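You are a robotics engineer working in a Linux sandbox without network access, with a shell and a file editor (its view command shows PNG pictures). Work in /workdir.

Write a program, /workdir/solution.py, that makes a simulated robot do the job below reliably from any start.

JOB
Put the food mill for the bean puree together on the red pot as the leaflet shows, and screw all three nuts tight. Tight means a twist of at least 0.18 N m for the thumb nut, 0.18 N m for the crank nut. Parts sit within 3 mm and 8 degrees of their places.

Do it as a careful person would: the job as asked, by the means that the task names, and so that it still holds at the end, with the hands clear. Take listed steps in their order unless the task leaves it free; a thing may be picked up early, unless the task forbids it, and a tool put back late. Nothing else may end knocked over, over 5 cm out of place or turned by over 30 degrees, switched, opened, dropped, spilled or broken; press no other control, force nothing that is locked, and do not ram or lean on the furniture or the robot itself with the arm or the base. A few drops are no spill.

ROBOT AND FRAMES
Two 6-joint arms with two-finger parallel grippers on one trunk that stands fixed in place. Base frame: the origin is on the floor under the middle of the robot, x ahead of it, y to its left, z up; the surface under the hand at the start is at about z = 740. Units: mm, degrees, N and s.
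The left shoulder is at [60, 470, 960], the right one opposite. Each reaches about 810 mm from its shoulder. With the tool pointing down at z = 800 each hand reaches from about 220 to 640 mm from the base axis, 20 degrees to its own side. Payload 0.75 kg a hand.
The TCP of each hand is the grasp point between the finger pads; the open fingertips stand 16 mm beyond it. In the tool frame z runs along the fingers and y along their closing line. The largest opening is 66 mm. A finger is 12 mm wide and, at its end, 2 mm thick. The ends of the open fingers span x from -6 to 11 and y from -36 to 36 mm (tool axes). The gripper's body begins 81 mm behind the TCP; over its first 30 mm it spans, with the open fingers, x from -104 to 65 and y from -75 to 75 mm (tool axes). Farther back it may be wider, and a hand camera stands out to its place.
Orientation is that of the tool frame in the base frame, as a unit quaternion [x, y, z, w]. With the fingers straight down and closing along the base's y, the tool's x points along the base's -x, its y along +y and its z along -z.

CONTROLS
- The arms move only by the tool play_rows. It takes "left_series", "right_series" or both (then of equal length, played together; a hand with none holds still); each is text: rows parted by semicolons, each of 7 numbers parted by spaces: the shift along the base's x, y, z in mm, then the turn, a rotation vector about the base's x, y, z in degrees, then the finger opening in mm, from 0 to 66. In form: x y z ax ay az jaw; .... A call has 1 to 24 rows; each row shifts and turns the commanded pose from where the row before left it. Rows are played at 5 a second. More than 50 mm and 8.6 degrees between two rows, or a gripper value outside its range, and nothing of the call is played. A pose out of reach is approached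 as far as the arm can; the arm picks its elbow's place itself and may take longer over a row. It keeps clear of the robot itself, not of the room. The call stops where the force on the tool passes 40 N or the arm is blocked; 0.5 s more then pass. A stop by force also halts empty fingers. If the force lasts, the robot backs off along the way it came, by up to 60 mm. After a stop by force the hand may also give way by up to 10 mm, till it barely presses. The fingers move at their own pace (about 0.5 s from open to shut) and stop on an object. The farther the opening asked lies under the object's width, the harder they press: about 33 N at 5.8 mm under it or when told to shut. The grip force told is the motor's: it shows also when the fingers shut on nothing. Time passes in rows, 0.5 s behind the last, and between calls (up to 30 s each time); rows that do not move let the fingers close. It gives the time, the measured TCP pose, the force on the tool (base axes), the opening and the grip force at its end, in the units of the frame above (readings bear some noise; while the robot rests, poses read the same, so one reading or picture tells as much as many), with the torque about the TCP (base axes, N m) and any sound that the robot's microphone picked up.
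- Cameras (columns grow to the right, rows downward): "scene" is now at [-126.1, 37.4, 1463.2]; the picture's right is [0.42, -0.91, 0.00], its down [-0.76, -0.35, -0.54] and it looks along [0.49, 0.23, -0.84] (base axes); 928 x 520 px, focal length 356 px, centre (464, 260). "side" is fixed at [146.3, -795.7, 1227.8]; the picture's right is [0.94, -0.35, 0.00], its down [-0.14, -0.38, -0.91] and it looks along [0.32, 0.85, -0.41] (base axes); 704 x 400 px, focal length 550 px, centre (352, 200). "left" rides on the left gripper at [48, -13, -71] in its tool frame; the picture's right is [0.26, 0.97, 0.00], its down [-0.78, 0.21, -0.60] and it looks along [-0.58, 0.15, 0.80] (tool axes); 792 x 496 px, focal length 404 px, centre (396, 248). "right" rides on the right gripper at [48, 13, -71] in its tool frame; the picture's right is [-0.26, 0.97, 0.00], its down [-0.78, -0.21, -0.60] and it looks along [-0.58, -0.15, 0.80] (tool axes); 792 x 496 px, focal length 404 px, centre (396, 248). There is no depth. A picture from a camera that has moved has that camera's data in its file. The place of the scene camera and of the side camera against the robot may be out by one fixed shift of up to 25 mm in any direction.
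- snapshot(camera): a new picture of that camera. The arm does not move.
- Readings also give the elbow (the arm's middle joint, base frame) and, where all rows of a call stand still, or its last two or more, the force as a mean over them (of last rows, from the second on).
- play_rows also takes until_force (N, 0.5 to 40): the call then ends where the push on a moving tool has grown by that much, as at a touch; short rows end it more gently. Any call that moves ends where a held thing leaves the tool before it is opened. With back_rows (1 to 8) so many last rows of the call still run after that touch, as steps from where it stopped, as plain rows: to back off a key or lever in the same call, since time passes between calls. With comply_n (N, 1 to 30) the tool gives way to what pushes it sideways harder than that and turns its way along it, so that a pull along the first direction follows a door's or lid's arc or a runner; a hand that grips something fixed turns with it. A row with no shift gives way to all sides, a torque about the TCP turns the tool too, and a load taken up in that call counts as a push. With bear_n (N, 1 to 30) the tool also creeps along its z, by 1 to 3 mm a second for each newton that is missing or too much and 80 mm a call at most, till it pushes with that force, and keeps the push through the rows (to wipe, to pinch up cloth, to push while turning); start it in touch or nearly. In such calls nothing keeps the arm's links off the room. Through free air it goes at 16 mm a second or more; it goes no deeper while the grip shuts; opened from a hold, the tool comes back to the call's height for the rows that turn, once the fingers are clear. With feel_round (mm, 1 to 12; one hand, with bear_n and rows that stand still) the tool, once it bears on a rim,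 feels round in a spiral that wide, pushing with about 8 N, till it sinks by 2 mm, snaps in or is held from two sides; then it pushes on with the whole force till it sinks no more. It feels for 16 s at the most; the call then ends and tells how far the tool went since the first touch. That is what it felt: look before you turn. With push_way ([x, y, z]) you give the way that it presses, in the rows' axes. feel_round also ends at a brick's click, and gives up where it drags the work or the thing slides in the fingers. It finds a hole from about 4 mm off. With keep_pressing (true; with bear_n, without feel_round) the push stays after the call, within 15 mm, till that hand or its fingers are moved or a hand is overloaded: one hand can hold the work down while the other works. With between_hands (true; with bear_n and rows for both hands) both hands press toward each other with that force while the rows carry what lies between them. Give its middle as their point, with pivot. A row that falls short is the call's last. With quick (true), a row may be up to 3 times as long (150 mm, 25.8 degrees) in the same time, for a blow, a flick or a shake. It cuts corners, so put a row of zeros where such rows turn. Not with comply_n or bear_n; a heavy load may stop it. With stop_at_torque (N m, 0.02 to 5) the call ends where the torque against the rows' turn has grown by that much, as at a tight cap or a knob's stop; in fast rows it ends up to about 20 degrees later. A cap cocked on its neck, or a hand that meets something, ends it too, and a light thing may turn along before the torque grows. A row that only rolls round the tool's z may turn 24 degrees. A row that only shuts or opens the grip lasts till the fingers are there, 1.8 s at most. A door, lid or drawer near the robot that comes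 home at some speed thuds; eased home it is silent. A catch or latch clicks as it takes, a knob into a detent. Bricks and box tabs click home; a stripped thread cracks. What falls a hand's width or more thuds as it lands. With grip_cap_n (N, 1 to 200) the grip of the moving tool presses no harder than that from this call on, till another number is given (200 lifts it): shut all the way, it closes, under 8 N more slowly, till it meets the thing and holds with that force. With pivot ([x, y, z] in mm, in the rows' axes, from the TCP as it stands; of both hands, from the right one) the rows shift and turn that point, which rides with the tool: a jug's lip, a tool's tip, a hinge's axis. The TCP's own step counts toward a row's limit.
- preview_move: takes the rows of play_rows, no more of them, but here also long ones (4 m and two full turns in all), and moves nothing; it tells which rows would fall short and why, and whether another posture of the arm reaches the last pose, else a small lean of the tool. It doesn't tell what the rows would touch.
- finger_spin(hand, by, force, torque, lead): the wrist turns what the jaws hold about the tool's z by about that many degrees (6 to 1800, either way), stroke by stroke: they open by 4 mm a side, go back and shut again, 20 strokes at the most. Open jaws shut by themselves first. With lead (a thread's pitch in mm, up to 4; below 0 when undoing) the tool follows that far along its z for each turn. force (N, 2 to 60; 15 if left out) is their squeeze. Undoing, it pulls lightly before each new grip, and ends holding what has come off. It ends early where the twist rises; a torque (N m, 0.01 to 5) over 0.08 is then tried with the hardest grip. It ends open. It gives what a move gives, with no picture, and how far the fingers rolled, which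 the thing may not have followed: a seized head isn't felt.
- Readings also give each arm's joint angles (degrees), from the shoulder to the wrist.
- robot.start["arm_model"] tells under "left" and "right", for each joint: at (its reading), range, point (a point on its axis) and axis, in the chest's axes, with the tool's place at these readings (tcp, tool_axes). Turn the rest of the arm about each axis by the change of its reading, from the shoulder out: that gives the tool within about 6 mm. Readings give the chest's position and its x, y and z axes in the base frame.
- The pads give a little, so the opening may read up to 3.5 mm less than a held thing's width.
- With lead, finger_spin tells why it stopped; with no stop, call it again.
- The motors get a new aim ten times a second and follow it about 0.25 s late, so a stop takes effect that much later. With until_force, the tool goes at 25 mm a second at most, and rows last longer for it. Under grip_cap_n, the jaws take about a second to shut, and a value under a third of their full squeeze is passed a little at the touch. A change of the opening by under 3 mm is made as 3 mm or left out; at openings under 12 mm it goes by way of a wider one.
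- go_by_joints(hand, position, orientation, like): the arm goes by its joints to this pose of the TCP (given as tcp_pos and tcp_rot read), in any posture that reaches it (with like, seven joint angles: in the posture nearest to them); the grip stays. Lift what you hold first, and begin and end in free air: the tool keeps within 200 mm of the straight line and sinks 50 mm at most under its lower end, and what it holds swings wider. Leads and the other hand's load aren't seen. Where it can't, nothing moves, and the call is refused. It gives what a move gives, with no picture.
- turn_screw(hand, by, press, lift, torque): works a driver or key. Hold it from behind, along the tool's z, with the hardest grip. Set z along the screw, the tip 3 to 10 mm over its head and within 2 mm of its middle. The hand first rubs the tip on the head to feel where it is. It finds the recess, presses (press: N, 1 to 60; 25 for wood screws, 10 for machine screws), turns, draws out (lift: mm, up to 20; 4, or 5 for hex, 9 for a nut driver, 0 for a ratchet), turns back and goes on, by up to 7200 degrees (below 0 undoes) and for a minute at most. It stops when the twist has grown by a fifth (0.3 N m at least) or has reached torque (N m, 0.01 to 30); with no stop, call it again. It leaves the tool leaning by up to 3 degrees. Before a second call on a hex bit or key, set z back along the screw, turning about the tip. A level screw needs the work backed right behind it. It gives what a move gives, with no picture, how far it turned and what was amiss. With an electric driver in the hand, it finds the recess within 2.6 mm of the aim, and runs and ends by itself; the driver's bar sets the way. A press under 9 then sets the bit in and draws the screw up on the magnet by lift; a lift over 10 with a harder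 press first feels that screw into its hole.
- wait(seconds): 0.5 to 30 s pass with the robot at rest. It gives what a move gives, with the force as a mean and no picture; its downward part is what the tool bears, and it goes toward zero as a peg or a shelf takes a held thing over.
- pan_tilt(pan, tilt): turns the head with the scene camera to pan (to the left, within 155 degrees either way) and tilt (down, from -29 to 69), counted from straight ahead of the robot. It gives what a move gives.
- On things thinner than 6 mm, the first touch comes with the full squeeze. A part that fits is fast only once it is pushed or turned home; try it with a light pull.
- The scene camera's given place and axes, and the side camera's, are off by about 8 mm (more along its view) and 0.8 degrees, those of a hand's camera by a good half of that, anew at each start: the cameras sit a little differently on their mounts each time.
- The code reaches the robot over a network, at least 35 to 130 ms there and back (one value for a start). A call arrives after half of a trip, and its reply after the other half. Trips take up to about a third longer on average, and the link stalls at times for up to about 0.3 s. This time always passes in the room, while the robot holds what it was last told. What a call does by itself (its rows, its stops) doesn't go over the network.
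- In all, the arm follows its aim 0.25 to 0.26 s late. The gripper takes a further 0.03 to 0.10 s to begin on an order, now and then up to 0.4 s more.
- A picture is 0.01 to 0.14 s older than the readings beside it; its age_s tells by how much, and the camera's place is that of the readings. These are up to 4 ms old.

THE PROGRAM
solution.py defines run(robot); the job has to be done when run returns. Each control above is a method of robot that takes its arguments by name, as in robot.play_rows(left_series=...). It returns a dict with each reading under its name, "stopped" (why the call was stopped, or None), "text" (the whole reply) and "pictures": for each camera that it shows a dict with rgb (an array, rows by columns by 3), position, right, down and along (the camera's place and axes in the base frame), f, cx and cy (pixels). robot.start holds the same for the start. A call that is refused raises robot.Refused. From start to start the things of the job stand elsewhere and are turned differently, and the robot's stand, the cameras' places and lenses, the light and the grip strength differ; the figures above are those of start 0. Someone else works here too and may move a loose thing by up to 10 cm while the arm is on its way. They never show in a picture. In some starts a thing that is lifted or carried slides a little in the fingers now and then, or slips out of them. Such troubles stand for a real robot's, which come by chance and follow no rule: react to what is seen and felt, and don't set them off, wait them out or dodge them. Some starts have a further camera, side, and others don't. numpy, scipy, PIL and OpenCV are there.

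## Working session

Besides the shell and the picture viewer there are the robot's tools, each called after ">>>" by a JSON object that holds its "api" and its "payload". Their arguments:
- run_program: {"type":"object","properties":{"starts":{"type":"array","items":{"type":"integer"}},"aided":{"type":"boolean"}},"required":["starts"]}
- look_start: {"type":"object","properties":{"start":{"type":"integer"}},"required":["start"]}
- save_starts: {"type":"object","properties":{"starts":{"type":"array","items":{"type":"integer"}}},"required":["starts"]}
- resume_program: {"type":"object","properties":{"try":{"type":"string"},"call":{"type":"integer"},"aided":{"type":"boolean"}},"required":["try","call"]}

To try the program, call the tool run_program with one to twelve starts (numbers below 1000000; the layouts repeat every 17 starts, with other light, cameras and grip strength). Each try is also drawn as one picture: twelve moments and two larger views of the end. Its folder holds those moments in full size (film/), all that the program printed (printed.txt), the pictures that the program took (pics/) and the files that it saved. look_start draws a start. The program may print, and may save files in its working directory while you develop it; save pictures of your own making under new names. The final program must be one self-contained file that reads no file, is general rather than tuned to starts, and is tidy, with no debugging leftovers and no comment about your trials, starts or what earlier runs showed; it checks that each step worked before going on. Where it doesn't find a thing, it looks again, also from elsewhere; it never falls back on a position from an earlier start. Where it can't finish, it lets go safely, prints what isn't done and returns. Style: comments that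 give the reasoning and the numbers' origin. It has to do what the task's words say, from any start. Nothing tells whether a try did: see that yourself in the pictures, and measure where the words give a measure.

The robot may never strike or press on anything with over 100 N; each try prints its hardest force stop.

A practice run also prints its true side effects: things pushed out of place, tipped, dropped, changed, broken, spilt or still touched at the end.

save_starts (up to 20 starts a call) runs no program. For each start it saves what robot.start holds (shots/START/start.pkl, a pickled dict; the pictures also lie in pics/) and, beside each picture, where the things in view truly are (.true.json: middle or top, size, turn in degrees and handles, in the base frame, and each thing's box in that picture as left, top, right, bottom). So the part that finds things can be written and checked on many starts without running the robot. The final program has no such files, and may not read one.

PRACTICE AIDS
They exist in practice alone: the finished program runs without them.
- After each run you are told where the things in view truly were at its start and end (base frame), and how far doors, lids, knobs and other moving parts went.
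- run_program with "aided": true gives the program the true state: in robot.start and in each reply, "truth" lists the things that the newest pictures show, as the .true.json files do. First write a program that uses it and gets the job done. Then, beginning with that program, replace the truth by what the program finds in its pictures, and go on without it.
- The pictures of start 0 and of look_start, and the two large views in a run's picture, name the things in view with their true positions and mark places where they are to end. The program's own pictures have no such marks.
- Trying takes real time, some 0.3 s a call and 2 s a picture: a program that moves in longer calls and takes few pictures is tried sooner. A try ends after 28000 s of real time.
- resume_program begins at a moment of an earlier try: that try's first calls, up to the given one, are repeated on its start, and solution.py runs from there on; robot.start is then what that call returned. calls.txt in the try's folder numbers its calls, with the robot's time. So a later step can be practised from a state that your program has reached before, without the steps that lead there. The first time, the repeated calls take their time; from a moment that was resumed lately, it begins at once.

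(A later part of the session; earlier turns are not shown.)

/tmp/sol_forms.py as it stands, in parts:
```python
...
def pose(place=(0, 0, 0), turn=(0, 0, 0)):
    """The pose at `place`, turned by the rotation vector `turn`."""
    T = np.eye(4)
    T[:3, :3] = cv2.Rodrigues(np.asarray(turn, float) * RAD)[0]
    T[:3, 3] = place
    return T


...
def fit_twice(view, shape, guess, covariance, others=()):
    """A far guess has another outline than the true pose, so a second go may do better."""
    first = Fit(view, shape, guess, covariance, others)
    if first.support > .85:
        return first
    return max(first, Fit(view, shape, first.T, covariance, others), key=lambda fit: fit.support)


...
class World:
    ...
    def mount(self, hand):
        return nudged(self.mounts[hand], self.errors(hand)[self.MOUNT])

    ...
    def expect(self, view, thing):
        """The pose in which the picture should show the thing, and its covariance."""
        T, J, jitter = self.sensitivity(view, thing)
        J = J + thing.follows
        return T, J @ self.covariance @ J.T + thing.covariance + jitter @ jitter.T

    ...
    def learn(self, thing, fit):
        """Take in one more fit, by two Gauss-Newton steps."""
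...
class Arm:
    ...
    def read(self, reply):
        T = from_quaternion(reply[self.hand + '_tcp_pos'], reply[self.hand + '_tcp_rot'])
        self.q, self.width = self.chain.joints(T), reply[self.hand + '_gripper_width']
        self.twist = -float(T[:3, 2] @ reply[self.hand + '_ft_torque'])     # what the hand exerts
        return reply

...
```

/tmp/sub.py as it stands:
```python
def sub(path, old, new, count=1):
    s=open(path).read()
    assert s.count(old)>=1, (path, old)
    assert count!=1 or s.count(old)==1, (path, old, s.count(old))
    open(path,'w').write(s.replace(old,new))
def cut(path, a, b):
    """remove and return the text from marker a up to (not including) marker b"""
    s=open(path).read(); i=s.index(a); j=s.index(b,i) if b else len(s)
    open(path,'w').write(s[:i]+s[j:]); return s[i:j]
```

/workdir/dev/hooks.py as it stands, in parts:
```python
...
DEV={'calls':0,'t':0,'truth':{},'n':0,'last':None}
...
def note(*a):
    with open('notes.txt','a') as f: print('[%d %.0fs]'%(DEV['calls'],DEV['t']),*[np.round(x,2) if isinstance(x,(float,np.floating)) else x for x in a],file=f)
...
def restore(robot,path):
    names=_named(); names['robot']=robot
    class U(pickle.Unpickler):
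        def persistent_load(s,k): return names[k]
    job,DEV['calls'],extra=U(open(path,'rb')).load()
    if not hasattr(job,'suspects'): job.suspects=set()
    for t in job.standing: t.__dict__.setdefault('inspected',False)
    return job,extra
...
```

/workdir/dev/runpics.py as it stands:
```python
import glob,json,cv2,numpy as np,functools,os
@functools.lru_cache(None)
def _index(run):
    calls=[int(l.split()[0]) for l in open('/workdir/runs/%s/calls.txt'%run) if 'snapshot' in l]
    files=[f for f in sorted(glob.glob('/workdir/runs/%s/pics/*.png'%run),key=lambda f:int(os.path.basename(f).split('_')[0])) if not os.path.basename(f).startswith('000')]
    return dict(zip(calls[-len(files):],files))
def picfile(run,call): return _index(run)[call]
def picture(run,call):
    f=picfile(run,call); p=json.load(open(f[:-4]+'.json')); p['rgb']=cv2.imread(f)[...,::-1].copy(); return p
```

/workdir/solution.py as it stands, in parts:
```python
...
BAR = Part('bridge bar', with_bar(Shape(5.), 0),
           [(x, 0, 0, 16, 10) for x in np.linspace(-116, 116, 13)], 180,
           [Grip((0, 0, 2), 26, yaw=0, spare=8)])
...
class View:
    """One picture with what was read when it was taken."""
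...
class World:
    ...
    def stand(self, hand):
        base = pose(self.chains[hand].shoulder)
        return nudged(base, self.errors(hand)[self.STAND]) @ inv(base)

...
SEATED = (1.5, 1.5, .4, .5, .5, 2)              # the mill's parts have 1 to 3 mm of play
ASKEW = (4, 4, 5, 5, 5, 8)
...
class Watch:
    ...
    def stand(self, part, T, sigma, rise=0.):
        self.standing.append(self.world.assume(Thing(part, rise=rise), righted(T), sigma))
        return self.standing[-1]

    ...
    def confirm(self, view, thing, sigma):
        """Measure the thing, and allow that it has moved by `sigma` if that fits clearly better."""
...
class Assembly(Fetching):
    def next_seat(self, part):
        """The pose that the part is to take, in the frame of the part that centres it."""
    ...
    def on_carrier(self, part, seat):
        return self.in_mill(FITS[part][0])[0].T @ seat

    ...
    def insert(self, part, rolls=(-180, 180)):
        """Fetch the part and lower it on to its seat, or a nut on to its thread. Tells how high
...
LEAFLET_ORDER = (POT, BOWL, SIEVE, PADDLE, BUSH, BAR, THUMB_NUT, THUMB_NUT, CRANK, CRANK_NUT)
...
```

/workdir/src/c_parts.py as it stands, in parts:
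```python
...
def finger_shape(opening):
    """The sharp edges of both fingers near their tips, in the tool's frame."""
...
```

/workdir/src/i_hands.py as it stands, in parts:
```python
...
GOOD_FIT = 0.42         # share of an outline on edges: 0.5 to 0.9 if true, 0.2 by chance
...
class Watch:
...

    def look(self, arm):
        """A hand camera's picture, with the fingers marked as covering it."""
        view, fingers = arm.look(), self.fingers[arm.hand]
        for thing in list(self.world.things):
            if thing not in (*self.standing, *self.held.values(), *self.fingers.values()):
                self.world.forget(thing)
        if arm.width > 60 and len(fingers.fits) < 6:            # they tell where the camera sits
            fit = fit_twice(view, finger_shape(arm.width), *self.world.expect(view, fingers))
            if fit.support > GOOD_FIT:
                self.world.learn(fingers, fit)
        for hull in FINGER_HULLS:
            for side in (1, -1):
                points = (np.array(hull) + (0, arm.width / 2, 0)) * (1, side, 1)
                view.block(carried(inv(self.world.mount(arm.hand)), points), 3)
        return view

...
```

```bash
cd /workdir && sed -n '1,/^class Grip/p' src/c_parts.py; cat src/b_shapes.py | sed -n 1,200p
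```

```text
# ----------------------------------------------------------------------------------------
# The parts. All sizes were measured by fitting these models to pictures from many sides.
# ----------------------------------------------------------------------------------------

class Part:
    """`bodies` are upright rings (x, y, inner radius, outer radius, top) that enclose it.
    `period` is the turn after which it looks the same, 0 if it is round."""

    def __init__(self, name, shape, bodies, period=0, grips=()):
        self.name, self.shape, self.period, self.grips = name, shape, period, grips
        self.bodies = np.array(bodies, float)
        self.height = self.bodies[:, 4].max()
        self.proper = self


class Fallen(Part):
    """A nut or the bush, fallen over by a quarter turn more than the form `righted`: on its side
    with its top toward x, or upside down.

    A hand low over the table can slant by 35 degrees either way, and so turn it back by 70. It
    drops through the other 20 by itself, since even the tall bush only topples from 30 on."""

    SLANT = 35.

    def __init__(self, righted, period):
        proper, on_side = righted.proper, righted.proper is righted
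        width, length = proper.grips[0].width, proper.height
        across, height = (length, width) if on_side else (width, length)
        middle = pose(UP * height / 2)
        frame = middle @ pose(turn=(0, 90 if on_side else 180, 0)) @ pose(-UP * length / 2)
        bodies = [(x, 0, 0, width / 2 + 1, height) for x in (-.3 * length, .3 * length)]
        super().__init__('fallen ' + proper.name, Moved(proper.shape, frame),
                         bodies if on_side else proper.bodies, period,
                         [Grip((0, 0, 4), width, 0 if on_side else None)])
        # The frame that stands on the table when the part is turned back and rests on an edge.
        turn = 2 * self.SLANT
        self.on_edge = middle @ pose(turn=(0, turn, 0)) @ pose(
            -UP * (heading(turn) @ (height, across, 0)) / 2)
        self.proper, self.righted = proper, righted


class Grip:


# ----------------------------------------------------------------------------------------
# Models of the parts: their visible edges, and the surfaces that hide edges.
# ----------------------------------------------------------------------------------------

class Shape:
    """A part in its own frame: z up from its underside, on its axis or main hole."""

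    def __init__(self, spacing):
        self.spacing = spacing                  # mm between the sampled edge points
        self.points, self.tangents, self.radii = np.zeros((0, 3)), np.zeros((0, 3)), np.zeros(0)
        self.walls, self.cones, self.blocks = [], [], []

    def curve(self, points, rounded=0.):
        """A sharp edge along the points, or the axis of a tube or fillet of radius `rounded`."""
        points = np.asarray(points, float)
        for side in ((1, -1) if rounded else (0,)):
            self.points = np.vstack([self.points, (points[1:] + points[:-1]) / 2])
            self.tangents = np.vstack([self.tangents, np.diff(points, axis=0)])
            self.radii = np.r_[self.radii, np.full(len(points) - 1, side * rounded)]
        return self

    def steps(self, length, least=2):
        return max(least, int(round(length / self.spacing))) + 1

    def line(self, a, b, rounded=0.):
        return self.curve(np.linspace(a, b, self.steps(round(norm(np.subtract(a, b))))), rounded)

    def ring(self, radius, z, x=0., rounded=0.):
        angle = np.linspace(0, 2 * np.pi, self.steps(6.3 * round(radius), 14))
        radius = radius / np.cos(angle[1] / 2)  # the chords' middles then lie on the circle
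        return self.curve(np.c_[x + radius * np.cos(angle), radius * np.sin(angle), z + 0 * angle],
                          rounded)

    def frame(self, x0, x1, half, z, rounded=0.):
        corners = [(x0, -half, z), (x1, -half, z), (x1, half, z), (x0, half, z)]
        for i in range(4):
            self.line(corners[i - 1], corners[i], rounded)
        return self

    def turned(self, profile, rings=(), walls=(), x=0.):
        """A surface of revolution through the (radius, z) points of `profile`. Of these,
        `rings` make a circular edge, and the stretches that start at `walls` an outline."""
        for i, (a, b) in enumerate(zip(profile, profile[1:])):
            self.cones.append((x, *a, *b))
            if i in walls:
                self.walls.append(self.cones[-1])
        for i in rings:
            self.ring(*profile[i], x)
        return self

    def block(self, x0, x1, half, z0, z1):
        self.blocks.append(np.array([[x0, -half, z0], [x1, half, z1]], float))
        return self

    def edges(self, eye):
        """Points and directions of all edges and of the outlines as seen from `eye`."""
        aside = np.cross(self.tangents, eye - self.points)
        aside *= (self.radii / (np.linalg.norm(aside, axis=1) + 1e-9))[:, None]
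        points, tangents = [self.points + aside], [self.tangents]
        for x, r0, z0, r1, z1 in self.walls:
            slope = (r1 - r0) / (z1 - z0)
            offset = eye[:2] - (x, 0)
            cosine = (r0 + slope * (eye[2] - z0)) / max(norm(offset), 1e-6)
            if abs(cosine) >= 1:
                continue
            share = np.linspace(0.1, 0.9, self.steps(round(abs(z1 - z0)), 4))[:, None]
            for side in (1, -1):
                out = heading(bearing(offset) + side * np.arccos(cosine) / RAD)
                a, b = r0 * out + (x, 0, z0), r1 * out + (x, 0, z1)
                points.append(a + share * (b - a))
                tangents.append(0 * share + (b - a))
        tangents = np.vstack(tangents)
        return np.vstack(points), tangents / np.linalg.norm(tangents, axis=1)[:, None]

    def hides(self, points, eye):
        """Which of the points (in this frame) lie behind one of the surfaces."""
        ray = eye - points
        length = np.linalg.norm(ray, axis=1)
        start = 0.8 / length                    # a surface doesn't hide its own edge
        hidden = np.zeros(len(points), bool)
        with np.errstate(divide='ignore', invalid='ignore'):
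            for x, r0, z0, r1, z1 in self.cones:
                p = points[:, :2] - (x, 0)
                if abs(z1 - z0) < 1e-6:
                    t = (z0 - points[:, 2]) / ray[:, 2]
                    r = np.linalg.norm(p + t[:, None] * ray[:, :2], axis=1)
                    hidden |= (t > start) & (t < 1) & (r > min(r0, r1)) & (r < max(r0, r1))
                    continue
                slope = (r1 - r0) / (z1 - z0)
                r, dr = r0 + slope * (points[:, 2] - z0), slope * ray[:, 2]
                a = (ray[:, :2] ** 2).sum(1) - dr ** 2
                b = (p * ray[:, :2]).sum(1) - r * dr
                root = np.sqrt(b * b - a * ((p ** 2).sum(1) - r ** 2))
                for t in ((root - b) / a, (-root - b) / a):
                    z = points[:, 2] + t * ray[:, 2]
                    hidden |= (t > start) & (t < 1) & (z > min(z0, z1)) & (z < max(z0, z1))
            for box in self.blocks:
                t = (box[:, None] - points) / ray
                enter, leave = t.min(0).max(1), t.max(0).min(1)
                hidden |= (leave > np.maximum(enter, 0) + start) & (enter < 1)
        return hidden


class Moved:
    """A shape that lies at the pose T in another frame."""

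    def __init__(self, shape, T):
        self.shape, self.T, self.back = shape, T, inv(T)

    def edges(self, eye):
        points, tangents = self.shape.edges(carried(self.back, eye))
        return carried(self.T, points), tangents @ self.T[:3, :3].T

    def hides(self, points, eye):
        return self.shape.hides(carried(self.back, points), carried(self.back, eye))
```

```bash
cd /workdir && cp -r src old/src_036 && cat > /tmp/e1.py <<'E'
exec(open('/tmp/sub.py').read())
sub('src/i_hands.py','''    def look(self, arm):
        """A hand camera's picture, with the fingers marked as covering it."""
        view, fingers = arm.look(), self.fingers[arm.hand]
''','''    def measure_fingers(self, arm, view):
        """They tell where the camera sits. Their long edges also fit some mm off, where only the
        tips miss, so the first fit is begun from all over the range of the camera's mount."""
        fingers, shape = self.fingers[arm.hand], finger_shape(arm.width)
        seen, covariance = self.world.expect(view, fingers)
        shifts = [(0, 0, 0)] if fingers.fits else [
            (x, y, z) for x in (-4, 4) for y in (-4, 4) for z in range(-10, 11, 5)]
        fit = max((fit_twice(view, shape, seen @ pose(shift), covariance) for shift in shifts),
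                  key=lambda fit: fit.support)
        note('fingers', arm.hand, fit.support)
        if fit.support > GOOD_FIT:
            self.world.learn(fingers, fit)

    def look(self, arm):
        """A hand camera's picture, with the fingers marked as covering it."""
        view = arm.look()
''')
sub('src/i_hands.py','''        if arm.width > 60 and len(fingers.fits) < 6:            # they tell where the camera sits
            fit = fit_twice(view, finger_shape(arm.width), *self.world.expect(view, fingers))
            if fit.support > GOOD_FIT:
                self.world.learn(fingers, fit)
''','''        if arm.width > 60 and len(self.fingers[arm.hand].fits) < 6:
            self.measure_fingers(arm, view)
''')
E
python /tmp/e1.py; cat src/h_plan.py; cat dev/t_tip.py; for f in runs/02[67]_*/notes.txt runs/030_*/notes.txt; do grep -E "gripped|TROUBLE" $f | grep -B1 "left the t" | grep gripped | cut -d']' -f2 | cut -c1-24; done | sed 's/ [0-9].*//' | sort | uniq -c
```

```text
# ----------------------------------------------------------------------------------------
# Choosing grasps and places: what is in reach, and what keeps the hand clear.
# ----------------------------------------------------------------------------------------

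DOWN = pose(turn=(0, 180, 0))
FORK = np.array([3., 0, 2])     # where the knob lies between the fingers, in the tool's frame
REACH = 588.            # shoulder to wrist; the arm is straight at 606, and soft just before


def level(T):
    """The tool pose T, set straight down."""
    return righted(T @ DOWN) @ DOWN


def within_reach(chain, T):
    """The tool pose T, drawn in toward the shoulder as far as it has to be."""
    wrist = T[:3, 3] - chain.hand * T[:3, 2] - chain.shoulder
    farthest = np.sqrt(max((REACH + 6) ** 2 - wrist[2] ** 2, 0))
    return shifted(T, -heading(bearing(wrist)) * max(norm(wrist[:2]) - farthest, 0))


@functools.lru_cache(maxsize=None)
def hand_points(opening):
    """Points on the outside of the gripper, in the tool's frame."""
    points = []
    for depth in np.arange(0, 97, 6.):          # the fingers widen from the tips to their slides
        back, front = max(-1.8 - .36 * depth, -25), 7.8 + .21 * depth if depth < 45 else 32
        points += [(x, side * (opening / 2 + y), FINGERTIP - depth)
                   for x in np.linspace(back, front, 2 + int(depth / 18)) for side in (1, -1)
                   for y in (0, min(2.5 + .43 * depth, 31))]
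    points += [(x, y, -81) for x in np.linspace(-104, 65, 13) for y in np.linspace(-75, 75, 11)]
    points += [(x, y, -58) for x in (40, 53, 66) for y in (-28, -14, 0, 14, 28)]       # camera
    points += [(x, y, z) for x, z in ((-108, -108), (-122, -133)) for y in (-28, 0, 28)]   # bracket
    points += [(*(60 * heading(a))[:2], z) for a in range(0, 360, 45) for z in (-140, -210)]
    return np.array(points)


def bodies_at(part, T):
    """The part's rings (x, y, inner radius, outer radius, top) in the base frame."""
    rings = part.bodies.copy()
    tops = carried(T, rings[:, [0, 1, 4]])
    rings[:, :2], rings[:, 4] = tops[:, :2], tops[:, 2]
    return rings


def gap_between(these, those):
    """The least distance between two sets of rings in plan view."""
    apart = np.hypot(these[:, :1] - those[:, 0], these[:, 1:2] - those[:, 1])
    return float((apart - these[:, 3:4] - those[:, 3]).min())


class Room:
    """What a hand must keep clear of. Hands come from above, so everything counts as solid
    from its top down."""

    def __init__(self, world, things, reserved=(), spare=0.):
        """`reserved` are further rings that have to stay free. Plans for later keep `spare` mm
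        in hand, since things will then be measured a little differently."""
        self.world, self.spare = world, spare
        stands = [(*chain.shoulder[:2], 0, 75, 1000) for chain in world.chains.values()]
        self.rings = np.vstack([stands, *reserved] + [bodies_at(t.part, t.T) for t in things])

    def gaps(self, T, opening):
        """The hand's distance from each ring and from the platform. The robot itself keeps off
        that as if the fingers were wide open."""
        points, rings = carried(T, hand_points(round(opening))), self.rings
        rings = rings[np.linalg.norm(rings[:, :2] - T[:2, 3], axis=1) < rings[:, 3] + 260]
        radius = np.hypot(points[:, :1] - rings[:, 0], points[:, 1:2] - rings[:, 1])
        aside = np.maximum(np.maximum(rings[:, 2] - radius, radius - rings[:, 3]), 0)
        above = np.maximum(points[:, 2:] - rings[:, 4], 0)
        widest = carried(T, hand_points(round(Arm.OPEN)))
        platform = np.hypot(*np.maximum(widest[:, ::2] - PLATFORM, 0).T).min()
        return np.r_[np.hypot(aside, above).min(0), platform]

    def gap_round(self, part, T):
        """How far the part, standing at T, is from the others in plan view."""
        own = bodies_at(part, T)
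        return min(gap_between(own, self.rings), (own[:, 0] - own[:, 3]).min() - PLATFORM[0])

    def cost(self, hand, T, opening, least_gap=5.):
        """How awkward the tool pose is; infinite if it is out of reach or too tight."""
        chain = self.world.chains[hand]
        if chain.stretch(T) >= REACH - 2 * self.spare:
            return np.inf
        q = self.world.joints_for(hand, T)
        play = np.minimum(q - chain.limits[:, 0], chain.limits[:, 1] - q)
        if q[4] < 14 or abs(q[3]) > 140 or np.any(play < (8, 1.5, 8, 8, 8, 8)):
            return np.inf
        gaps = self.gaps(T, opening)
        if gaps.min() < least_gap + self.spare:
            return np.inf
        return (float(np.sum(np.maximum(24 - gaps, 0) ** 2)) / 20 + (abs(q[3]) + abs(q[5])) / 40
                + max(25 - q[4], 0) / 2 + max(chain.stretch(T) - 540, 0) ** 2 / 250)

    def cost_of_grasp(self, hand, part, T, grasp):
        """The same for a grasp of the part at T. Far out, the hand has to draw in as it rises,
        so the part needs room on that side till it is over the mill's studs."""
        cost = grasp.cost + self.cost(hand, T @ grasp.G, grasp.grip.opening)
        if cost < np.inf:
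            raised = shifted(T @ grasp.G, UP * (BOWL_SEAT + BOWL.height))
            drawn = (within_reach(self.world.chains[hand], raised) - raised)[:3, 3]
            if drawn.any() and self.gap_round(part, shifted(T, drawn)) < 6:
                return np.inf
        return cost


class Grasp:
    """A tool pose `G` in a part's frame: turned by `yaw`, tilted about the closing line so as
    to reach farther, and leaning across it so as to keep clear of something."""

    def __init__(self, grip, yaw, tilt=0., lean=0.):
        self.grip, self.yaw, self.tilt, self.lean = grip, yaw, tilt, lean
        R = upright((0, 0, 0), yaw) @ pose(turn=(0, -tilt, 0)) @ pose(turn=(lean, 0, 0)) @ DOWN
        corners = [(x, y * (grip.opening / 2 + 2.5), FINGERTIP)
                   for x in (-1.8, 7.8) for y in (1, -1)]
        lowest = carried(R, corners)[:, 2].min()
        self.G = shifted(R, grip.place - np.r_[carried(R, grip.pad)[:2], lowest])
        self.cost = abs(tilt) / 3 + abs(lean)

    @property
    def held(self):
        """The part's pose in the tool's frame: the flat pads square it up when they close."""
        return inv(Grasp(self.grip, self.yaw, self.tilt).G)


@functools.lru_cache(maxsize=None)
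def grasps(part, for_fitting):
    """Parts are fitted with the tool upright; they are only carried over with a tilt. A fallen
    part is first turned up, so the hand slants toward the end that is to come up."""
    if for_fitting and part in FALLEN:
        slanted = [Grasp(grip, yaw, side * part.SLANT)
                   for grip in part.grips for yaw in grip.yaws for side in (1, -1)]
        return [grasp for grasp in slanted if part.period < 360 or grasp.G[0, 2] < 0]
    found = []
    for grip in part.grips:
        if grip.for_fitting or not for_fitting:
            tilts = (0,) if for_fitting else (0, 10, 20, 28, 35, 40, 44, 48, -10, -20, -28)
            leans = (0, 8, -8) if part in (BAR, CRANK) and grip.for_fitting else (0,)
            found += [Grasp(grip, yaw, tilt, lean)
                      for tilt in tilts for yaw in grip.yaws for lean in leans]
    return found


def turns(part):
    """The turns about its axis after which the part is the same as before."""
    return range(0, 360, part.period or 15)


def best_turn(room, part, seat, held, opening, rolls=(-180, 180)):
    """The cost and the pose of the part for the handiest way to lay it on its seat, with the
    wrist's roll within the given range."""
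    chain, choices = room.world.chains['left'], []
    for turn in turns(part):
        T = seat @ upright((0, 0, 0), turn)
        handy = rolls[0] < chain.sense * chain.joints(T @ inv(held))[5] < rolls[1]
        choices.append((room.cost('left', T @ inv(held), opening, 0) if handy else np.inf, T))
    return min(choices, key=lambda choice: choice[0])


def crank_side(world, T):
    """Of the two ways along the bar of a mill at T, the one toward the right shoulder."""
    toward = bearing(world.chains['right'].shoulder - T[:3, 3])
    return toward + wrap(yaw_of(T) - toward, 180)


def mill_at(world, T):
    """The rings of the whole mill on a pot at T."""
    T = upright(T[:3, 3], crank_side(world, T))
    parts = [(BOWL, 0), (PADDLE, 0), (CRANK, 0), (THUMB_NUT, STUD), (THUMB_NUT, -STUD)]
    return np.vstack([bodies_at(POT, T)] + [bodies_at(part, T @ pose((x, 0, SEAT[part])))
                                            for part, x in parts])


def fork_round_knob(room, crank):
    """The cost and the pose for the right hand to reach in from the side, its camera on top
    and its fingers either side of the crank's knob. The left hand needs the room above."""
    knob, choices = carried(crank, (KNOB, 0, 37)), []
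    for aside in range(-45, 46, 5):
        for pitch in (15, 20):
            R = (upright((0, 0, 0), yaw_of(crank) + 180 + aside) @ pose(turn=(0, 90 + pitch, 0))
                 @ upright((0, 0, 0), 180))
            T = shifted(R, knob - carried(R, FORK))
            choices.append((room.cost('right', T, 30, 2) + abs(aside) / 6 + pitch / 5, T))
    return min(choices, key=lambda choice: choice[0])


def fitting_grasp(room, part, T, seat):
    """The left hand's best grasp of the part at T for laying it on its seat, or None."""
    best, least = None, np.inf
    for grasp in grasps(part, True):
        cost = room.cost_of_grasp('left', part, T, grasp)
        if cost < least and part.period and seat is not None and part not in FALLEN:
            cost += best_turn(room, part, seat, grasp.held, grasp.grip.opening)[0]
        if cost < least:
            best, least = grasp, cost
    return best


def carrying_grasps(room, hand, part, T):
    """The hand's possible grasps of the part at T: the best for each grip and tilt."""
    best = {}
    for grasp in grasps(part, False):
        key = (id(grasp.grip), grasp.tilt)
        cost = room.cost_of_grasp(hand, part, T, grasp)
        if cost < best.get(key, (np.inf,))[0]:
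            best[key] = (cost, grasp)
    return sorted(best.values(), key=lambda choice: choice[0])


UPRIGHT, TILTED, RIGHT_HAND = 0, 1, 2           # a part's ways to be taken, the handiest first


def can_take(room, way, part, T, seat=None):
    if way == UPRIGHT:
        return fitting_grasp(room, part, T, seat) is not None
    return any(room.cost_of_grasp('left' if way == TILTED else 'right', part, T, grasp) < np.inf
               for grasp in grasps(part, False))


def plan_carry(room, hand, part, T, spots, suits):
    """A grasp at T and a pose on one of the (ranked) spots that `suits`, or None."""
    choices, best, least = carrying_grasps(room, hand, part, T), None, np.inf
    shoulder = room.world.chains[hand].shoulder
    for spot_cost, spot in spots:
        # The part turns with the arm's waist, and the wrist can add to that.
        swing = bearing(spot - shoulder) - bearing(T[:3, 3] - shoulder)
        for grasp_cost, grasp in choices:
            for turn in (0, 25, -25, 50, -50, 90, -90):
                if spot_cost + grasp_cost >= least:
                    break
                there = upright(spot, yaw_of(T) + swing + turn)
                there = there @ pose(-grasp.grip.place * (1, 1, 0))
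                if room.gap_round(part, there) < 10:
                    continue
                cost = spot_cost + grasp_cost + room.cost_of_grasp(hand, part, there, grasp)
                if cost < least and suits(there):
                    best, least = (grasp, there), cost
                    break
    return best


def small(): return [(t['name'],t['centre'],t['tilt'],t['yaw']) for t in truths() if t['name'] in ('thumb nut','crank nut','spacer bush')]
def tip(job,thing,rng,twice):
    """knock the upright part over on purpose, to have something to practise on"""
    arm,part=job.left,thing.part
    for _ in range(3):
        room=job.room(thing)
        gs=[Grasp(part.grips[0],y,t) for y in range(0,360,15) for t in (35,-35)]
        cs=[room.cost_of_grasp('left',part,thing.T,g) for g in gs]
        if min(cs)<np.inf: break
        planner=lambda t: job.plan_move(t,[(job.left,UPRIGHT),(job.right,UPRIGHT)])
        plan=planner(thing)
        if not plan: return note('cannot tip',part.name)
        job.take(thing,planner,plan); thing=job.standing[-1]
        if thing.part is not part: return
    else: return
    g=gs[int(np.argmin(cs))]
    thing=job.inspect(arm,thing,thing.T@Grasp(g.grip,g.yaw,0).G)
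    if not thing or not job.pick(arm,thing,g): return
    held=job.held['left']; form=[f for f in ON_SIDE if f.proper is part][0]
    w,l=part.grips[0].width,part.height
    T=held.T@upright((0,0,0),bearing(-held.T[2]))@pose(UP*l/2)@pose(turn=(0,70,0))@pose(-UP*(heading(70)@(l,w,0))/2)
    room=job.room(spare=3.); done=False
    spots=job.spots(room,form,job.taken_from,arm,UPRIGHT)[:400]
    for i in rng.permutation(len(spots)):
        there=upright(spots[i][1],rng.uniform(0,360))
        if room.cost('left',there@inv(T),46)<20 and (not twice or can_take(room,UPRIGHT,form,there)): break
    job.held['left']=job.world.assume(Thing(form,'left'),T,JUST_GRIPPED)     # top is truly toward -x
    job.set_down(arm,there,by_sight=False)
    thing=job.standing[-1]
    job.travel(arm,job.viewpoint(arm,level(arm.tool),thing.place,240)); v=job.look(arm)
    note('tipped',part.name,there[:2,3],'top toward',wrap(yaw_of(there)+180),small())
    if twice and part is not BUSH:
        g=fitting_grasp(job.room(thing),form,thing.T,None)
        if job.confirm(v,thing,NUDGED) and g and job.pick(arm,thing,g):
            job.turn_up(); thing=job.standing[-1]
            job.travel(arm,job.viewpoint(arm,level(arm.tool),thing.place,240)); job.look(arm)
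            note('tipped twice',small())
    return thing
def main(robot):
    job=Job(robot); job.survey()
    seed=int(robot.start['left_tcp_pos'][0]*10); rng=np.random.default_rng(seed)
    things=job.loose(THUMB_NUT)+job.loose(CRANK_NUT)+job.loose(BUSH)
    things.sort(key=lambda t:norm(t.place-job.left.chain.shoulder))
    twice={THUMB_NUT:True,CRANK_NUT:bool(seed%2),BUSH:False}
    for thing in things:
        try:
            if thing in job.standing: tip(job,thing,rng,twice[thing.part])
            twice[THUMB_NUT]&=thing.part is not THUMB_NUT
        except (Trouble,robot.Refused) as e:
            note('TROUBLE',e); job.free_hands()
    job.park(job.left); job.park(job.right); robot.snapshot(camera='scene')
    note('STATE',small())
    job.standing=[t for t in job.standing if t.part.proper not in (THUMB_NUT,CRANK_NUT,BUSH)]
    checkpoint(job,'tipped')
    recover(job,robot)
def recover(job,robot):
    job.suspects={BUSH,THUMB_NUT,CRANK_NUT}
    for part in (BUSH,THUMB_NUT,THUMB_NUT,CRANK_NUT):
        try:
            job.fetch(part,None)
            job.set_down(job.left,job.taken_from); t=job.standing[-1]
            if part is THUMB_NUT and not job.in_mill(THUMB_NUT): job.mill.append(t)
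            job.survey(); note('FETCHED',part.name,small())
        except (Trouble,robot.Refused) as e:
            note('TROUBLE',e); job.free_hands()
    job.mill=[]; job.free_hands()
_main=main
def main(robot):
    if robot.start['t']<1: return _main(robot)
    import glob
    for f in glob.glob('/workdir/runs/03[2-9]*/notes.txt'):
        for l in open(f):
            if '=== checkpoint tipped' in l and abs(float(l.split()[1][:-2])-robot.start['t'])<2:
                job,_=restore(robot,f.replace('notes.txt','ck_tipped.pkl'))
                for arm in (job.left,job.right): arm.read(robot.start)
                return recover(job,robot)
    print('no checkpoint')
      2  gripped crank
      1  gripped crank nut
      1  gripped mill bowl
      4  gripped paddle
      3  gripped sieve disc
```

```bash
cd /workdir && python build.py dev/hooks.py && cp solution.py /tmp/devsol.py && cp old/final_035.py solution.py && ls runs/027_start50/*.pkl | xargs -n1 basename | tr '\n' ' ' && cat > /tmp/h5.py <<'E'
import sys,os,glob,copy
os.chdir('/tmp'); sys.path.insert(0,'/workdir/dev')
__name__='solution'
import types; m=types.ModuleType('solution'); sys.modules['solution']=m
exec(open('/tmp/devsol.py').read(),m.__dict__); globals().update({k:v for k,v in m.__dict__.items() if not k.startswith('__')})
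import runpics
m.note=lambda *a:None
LAST={}
def tr(b,v,t,fit,good): LAST['fit']=fit
m.trace=tr
class R: Refused=Exception
for run in sorted(glob.glob('/workdir/runs/02[67]_*')+glob.glob('/workdir/runs/030_*'))[int(sys.argv[1])::2]:
    out=[]
    for k in range(2,10):
        fs=sorted(glob.glob(run+'/ck_%d_*.pkl'%k))
        if not fs: continue
        try: job,_=restore(R,fs[0])
        except Exception as e: print(run,k,'fail',e); break
        call=DEV['calls']
        try: p=runpics.picture(os.path.basename(run),call)
        except KeyError: continue
        class A:
            hand='left'; width=job.left.width
            def look(s): return View('left',p,job.left.q)
        view=job.look(A())
        last=job.mill[-1]
        true=job.fit(view,last) if last.part is not BAR else job.fit(view,job.mill[1])
        part=LEAFLET_ORDER[k]
        job.standing=[t for t in job.standing if t in job.mill or t.part is not part]
        thing=job.stand(part,job.on_carrier(part,job.next_seat(part)),SEATED,None)
        ans=job.confirm(view,thing,ASKEW)
        out.append('%s:%.2f>%s:%.2f%s'%(last.part.name[:5],true.support,part.name[:5],LAST['fit'].support,'!' if ans else ' '))
    print(os.path.basename(run)[-2:],' '.join(out),flush=True)
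E
(python /tmp/h5.py 0 > /tmp/h4a.txt 2>&1 & python /tmp/h5.py 1 > /tmp/h4b.txt 2>&1; wait); cat /tmp/h4a.txt /tmp/h4b.txt | sort | cut -c1-220
```

```text
ck_10_1.pkl ck_11_1.pkl ck_1_0.pkl ck_2_0.pkl ck_3_0.pkl ck_4_0.pkl ck_5_0.pkl ck_6_0.pkl ck_7_0.pkl ck_8_0.pkl ck_8_1.pkl ck_9_1.pkl 35 mill :0.78>sieve:0.58! sieve:0.91>paddl:0.54! paddl:0.83>space:0.33  space:0.82>bridg:0.22  bridg:0.66>thumb:0.00  thumb:0.00>thumb:0.50! thumb:0.94>crank:0.60! crank:0.82>crank:0.67!
37 mill :0.74>sieve:0.56! sieve:0.91>paddl:0.27  paddl:0.83>space:0.27  space:0.78>bridg:0.19  bridg:0.59>thumb:0.00  thumb:0.00>thumb:0.49! thumb:0.94>crank:0.58! crank:0.79>crank:0.63!
38 mill :0.73>sieve:0.50! sieve:0.84>paddl:0.50! paddl:0.79>space:0.36  space:0.83>bridg:0.24  bridg:0.82>thumb:0.00  thumb:0.00>thumb:0.46! thumb:0.93>crank:0.60! crank:0.86>crank:0.70!
40 mill :0.76>sieve:0.61! sieve:0.91>paddl:0.40  paddl:0.78>space:0.17  space:0.83>bridg:0.21  bridg:0.63>thumb:0.00  thumb:0.00>thumb:0.45! thumb:0.92>crank:0.37  crank:0.69>crank:0.28 
41 mill :0.77>sieve:0.59! sieve:0.85>paddl:0.52! paddl:0.84>space:0.33  space:0.81>bridg:0.26  bridg:0.81>thumb:0.00  thumb:0.00>thumb:0.40  thumb:0.96>crank:0.61! crank:0.86>crank:0.43!
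45 mill :0.75>sieve:0.57! sieve:0.84>paddl:0.48! paddl:0.75>space:0.34  space:0.84>bridg:0.21  bridg:0.72>thumb:0.00  thumb:0.00>thumb:0.42! thumb:0.22>crank:0.59! crank:0.75>crank:0.36 
47 mill :0.74>sieve:0.57! sieve:0.91>paddl:0.50! paddl:0.72>space:0.25  space:0.75>bridg:0.20  bridg:0.63>thumb:0.00  thumb:0.00>thumb:0.48! thumb:0.93>crank:0.57! crank:0.76>crank:0.59!
48 mill :0.72>sieve:0.38  sieve:0.92>paddl:0.49! paddl:0.80>space:0.29  space:0.77>bridg:0.22  bridg:0.78>thumb:0.00  thumb:0.29>thumb:0.46! thumb:0.92>crank:0.53! crank:0.78>crank:0.64!
50 mill :0.75>sieve:0.54! sieve:0.80>paddl:0.48! paddl:0.78>space:0.31  space:0.82>bridg:0.21  bridg:0.66>thumb:0.00  thumb:0.00>thumb:0.52! thumb:0.87>crank:0.57! crank:0.80>crank:0.67!
51 mill :0.71>sieve:0.50! sieve:0.88>paddl:0.50! paddl:0.80>space:0.28  space:0.80>bridg:0.21  bridg:0.58>thumb:0.00  thumb:0.00>thumb:0.50! thumb:0.86>crank:0.63! crank:0.73>crank:0.65!
52 mill :0.78>sieve:0.58! sieve:0.88>paddl:0.33  paddl:0.80>space:0.31  space:0.80>bridg:0.24  bridg:0.80>thumb:0.00  thumb:0.00>thumb:0.46! thumb:0.89>crank:0.65! crank:0.80>crank:0.67!
53 mill :0.76>sieve:0.48! sieve:0.91>paddl:0.50! paddl:0.80>space:0.30  space:0.78>bridg:0.17  bridg:0.77>thumb:0.00  thumb:0.00>thumb:0.48! thumb:0.89>crank:0.58! crank:0.77>crank:0.70!
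54 mill :0.81>sieve:0.58! sieve:0.92>paddl:0.51! paddl:0.82>space:0.34  space:0.84>bridg:0.21  bridg:0.73>thumb:0.00  thumb:0.00>thumb:0.46! thumb:0.96>crank:0.63! crank:0.75>crank:0.65!
56 mill :0.75>sieve:0.58! sieve:0.91>paddl:0.51! paddl:0.80>space:0.25  space:0.79>bridg:0.21  bridg:0.61>thumb:0.00  thumb:0.00>thumb:0.44! thumb:0.93>crank:0.59! crank:0.82>crank:0.58!
59 mill :0.69>sieve:0.59! sieve:0.76>paddl:0.31  paddl:0.68>space:0.29  space:0.75>bridg:0.19  bridg:0.58>thumb:0.00  thumb:0.08>thumb:0.51! thumb:0.92>crank:0.61! crank:0.75>crank:0.68!
60 mill :0.74>sieve:0.65! sieve:0.70>paddl:0.31  paddl:0.70>space:0.30  space:0.81>bridg:0.19  bridg:0.66>thumb:0.00  thumb:0.00>thumb:0.47! thumb:0.07>crank:0.58! crank:0.79>crank:0.68!
61 mill :0.70>sieve:0.51! sieve:0.81>paddl:0.49! paddl:0.76>space:0.28  space:0.86>bridg:0.20  bridg:0.80>thumb:0.00  thumb:0.00>thumb:0.52! thumb:0.90>crank:0.58! crank:0.80>crank:0.70!
63 mill :0.65>sieve:0.46! sieve:0.86>paddl:0.49! paddl:0.75>space:0.29  space:0.74>bridg:0.21  bridg:0.76>thumb:0.17  thumb:0.00>thumb:0.45! thumb:0.95>crank:0.57! crank:0.80>crank:0.67!
66 mill :0.77>sieve:0.55! sieve:0.94>paddl:0.50! paddl:0.80>space:0.27  space:0.79>bridg:0.21  bridg:0.71>thumb:0.00  thumb:0.00>thumb:0.46! thumb:0.95>crank:0.57! crank:0.76>crank:0.68!
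67 mill :0.69>sieve:0.46! sieve:0.91>paddl:0.50! paddl:0.81>space:0.28  space:0.80>bridg:0.19  bridg:0.64>thumb:0.00  thumb:0.00>thumb:0.49! thumb:0.87>crank:0.60! crank:0.78>crank:0.68!
68 mill :0.75>sieve:0.62! sieve:0.87>paddl:0.50! paddl:0.80>space:0.30  space:0.86>bridg:0.19  bridg:0.74>thumb:0.16  thumb:0.00>thumb:0.48! thumb:0.95>crank:0.53! crank:0.79>crank:0.70!
69 mill :0.72>sieve:0.52! sieve:0.91>paddl:0.49! paddl:0.82>space:0.35  space:0.80>bridg:0.19  bridg:0.66>thumb:0.00  thumb:0.00>thumb:0.47! thumb:0.92>crank:0.57! crank:0.81>crank:0.60!
70 mill :0.69>sieve:0.38  sieve:0.90>paddl:0.30  paddl:0.73>space:0.23  space:0.75>bridg:0.20  bridg:0.77>thumb:0.00  thumb:0.00>thumb:0.48! thumb:0.90>crank:0.56! crank:0.80>crank:0.68!
71 mill :0.72>sieve:0.52! sieve:0.90>paddl:0.26  paddl:0.79>space:0.27  space:0.79>bridg:0.20  bridg:0.59>thumb:0.00  thumb:0.00>thumb:0.50! thumb:0.91>crank:0.59! crank:0.77>crank:0.56!
72 mill :0.68>sieve:0.56! sieve:0.82>paddl:0.50! paddl:0.78>space:0.32  space:0.78>bridg:0.20  bridg:0.74>thumb:0.00  thumb:0.00>thumb:0.45! thumb:0.94>crank:0.59! crank:0.77>crank:0.68!
73 mill :0.77>sieve:0.61! sieve:0.93>paddl:0.50! paddl:0.82>space:0.28  space:0.80>bridg:0.23  bridg:0.80>thumb:0.00  thumb:0.00>thumb:0.48! thumb:0.93>crank:0.60! crank:0.81>crank:0.40 
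74 mill :0.74>sieve:0.68! sieve:0.80>paddl:0.50! paddl:0.75>space:0.27  space:0.62>bridg:0.22  bridg:0.77>thumb:0.00  thumb:0.00>thumb:0.47! thumb:0.94>crank:0.32  crank:0.58>crank:0.17 
75 mill :0.74>sieve:0.62! sieve:0.84>paddl:0.52! paddl:0.80>space:0.33  space:0.86>bridg:0.22  bridg:0.80>thumb:0.00  thumb:0.00>thumb:0.50! thumb:0.87>crank:0.64! crank:0.77>crank:0.66!
76 mill :0.72>sieve:0.54! sieve:0.87>paddl:0.51! paddl:0.81>space:0.32  space:0.81>bridg:0.19  bridg:0.66>thumb:0.00  thumb:0.00>thumb:0.54! thumb:0.96>crank:0.62! crank:0.78>crank:0.65!
77 mill :0.76>sieve:0.53! sieve:0.89>paddl:0.53! paddl:0.81>space:0.30  space:0.80>bridg:0.23  bridg:0.79>thumb:0.00  thumb:0.20>thumb:0.46! thumb:0.95>crank:0.54! crank:0.80>crank:0.41 
78 mill :0.70>sieve:0.54! sieve:0.78>paddl:0.49! paddl:0.72>space:0.34  space:0.78>bridg:0.20  bridg:0.75>thumb:0.00  thumb:0.00>thumb:0.47! thumb:0.93>crank:0.58! crank:0.78>crank:0.70!
79 mill :0.76>sieve:0.61! sieve:0.91>paddl:0.50! paddl:0.78>space:0.36  space:0.81>bridg:0.21  bridg:0.81>thumb:0.00  thumb:0.00>thumb:0.41  thumb:0.95>crank:0.61! crank:0.79>crank:0.40 
```

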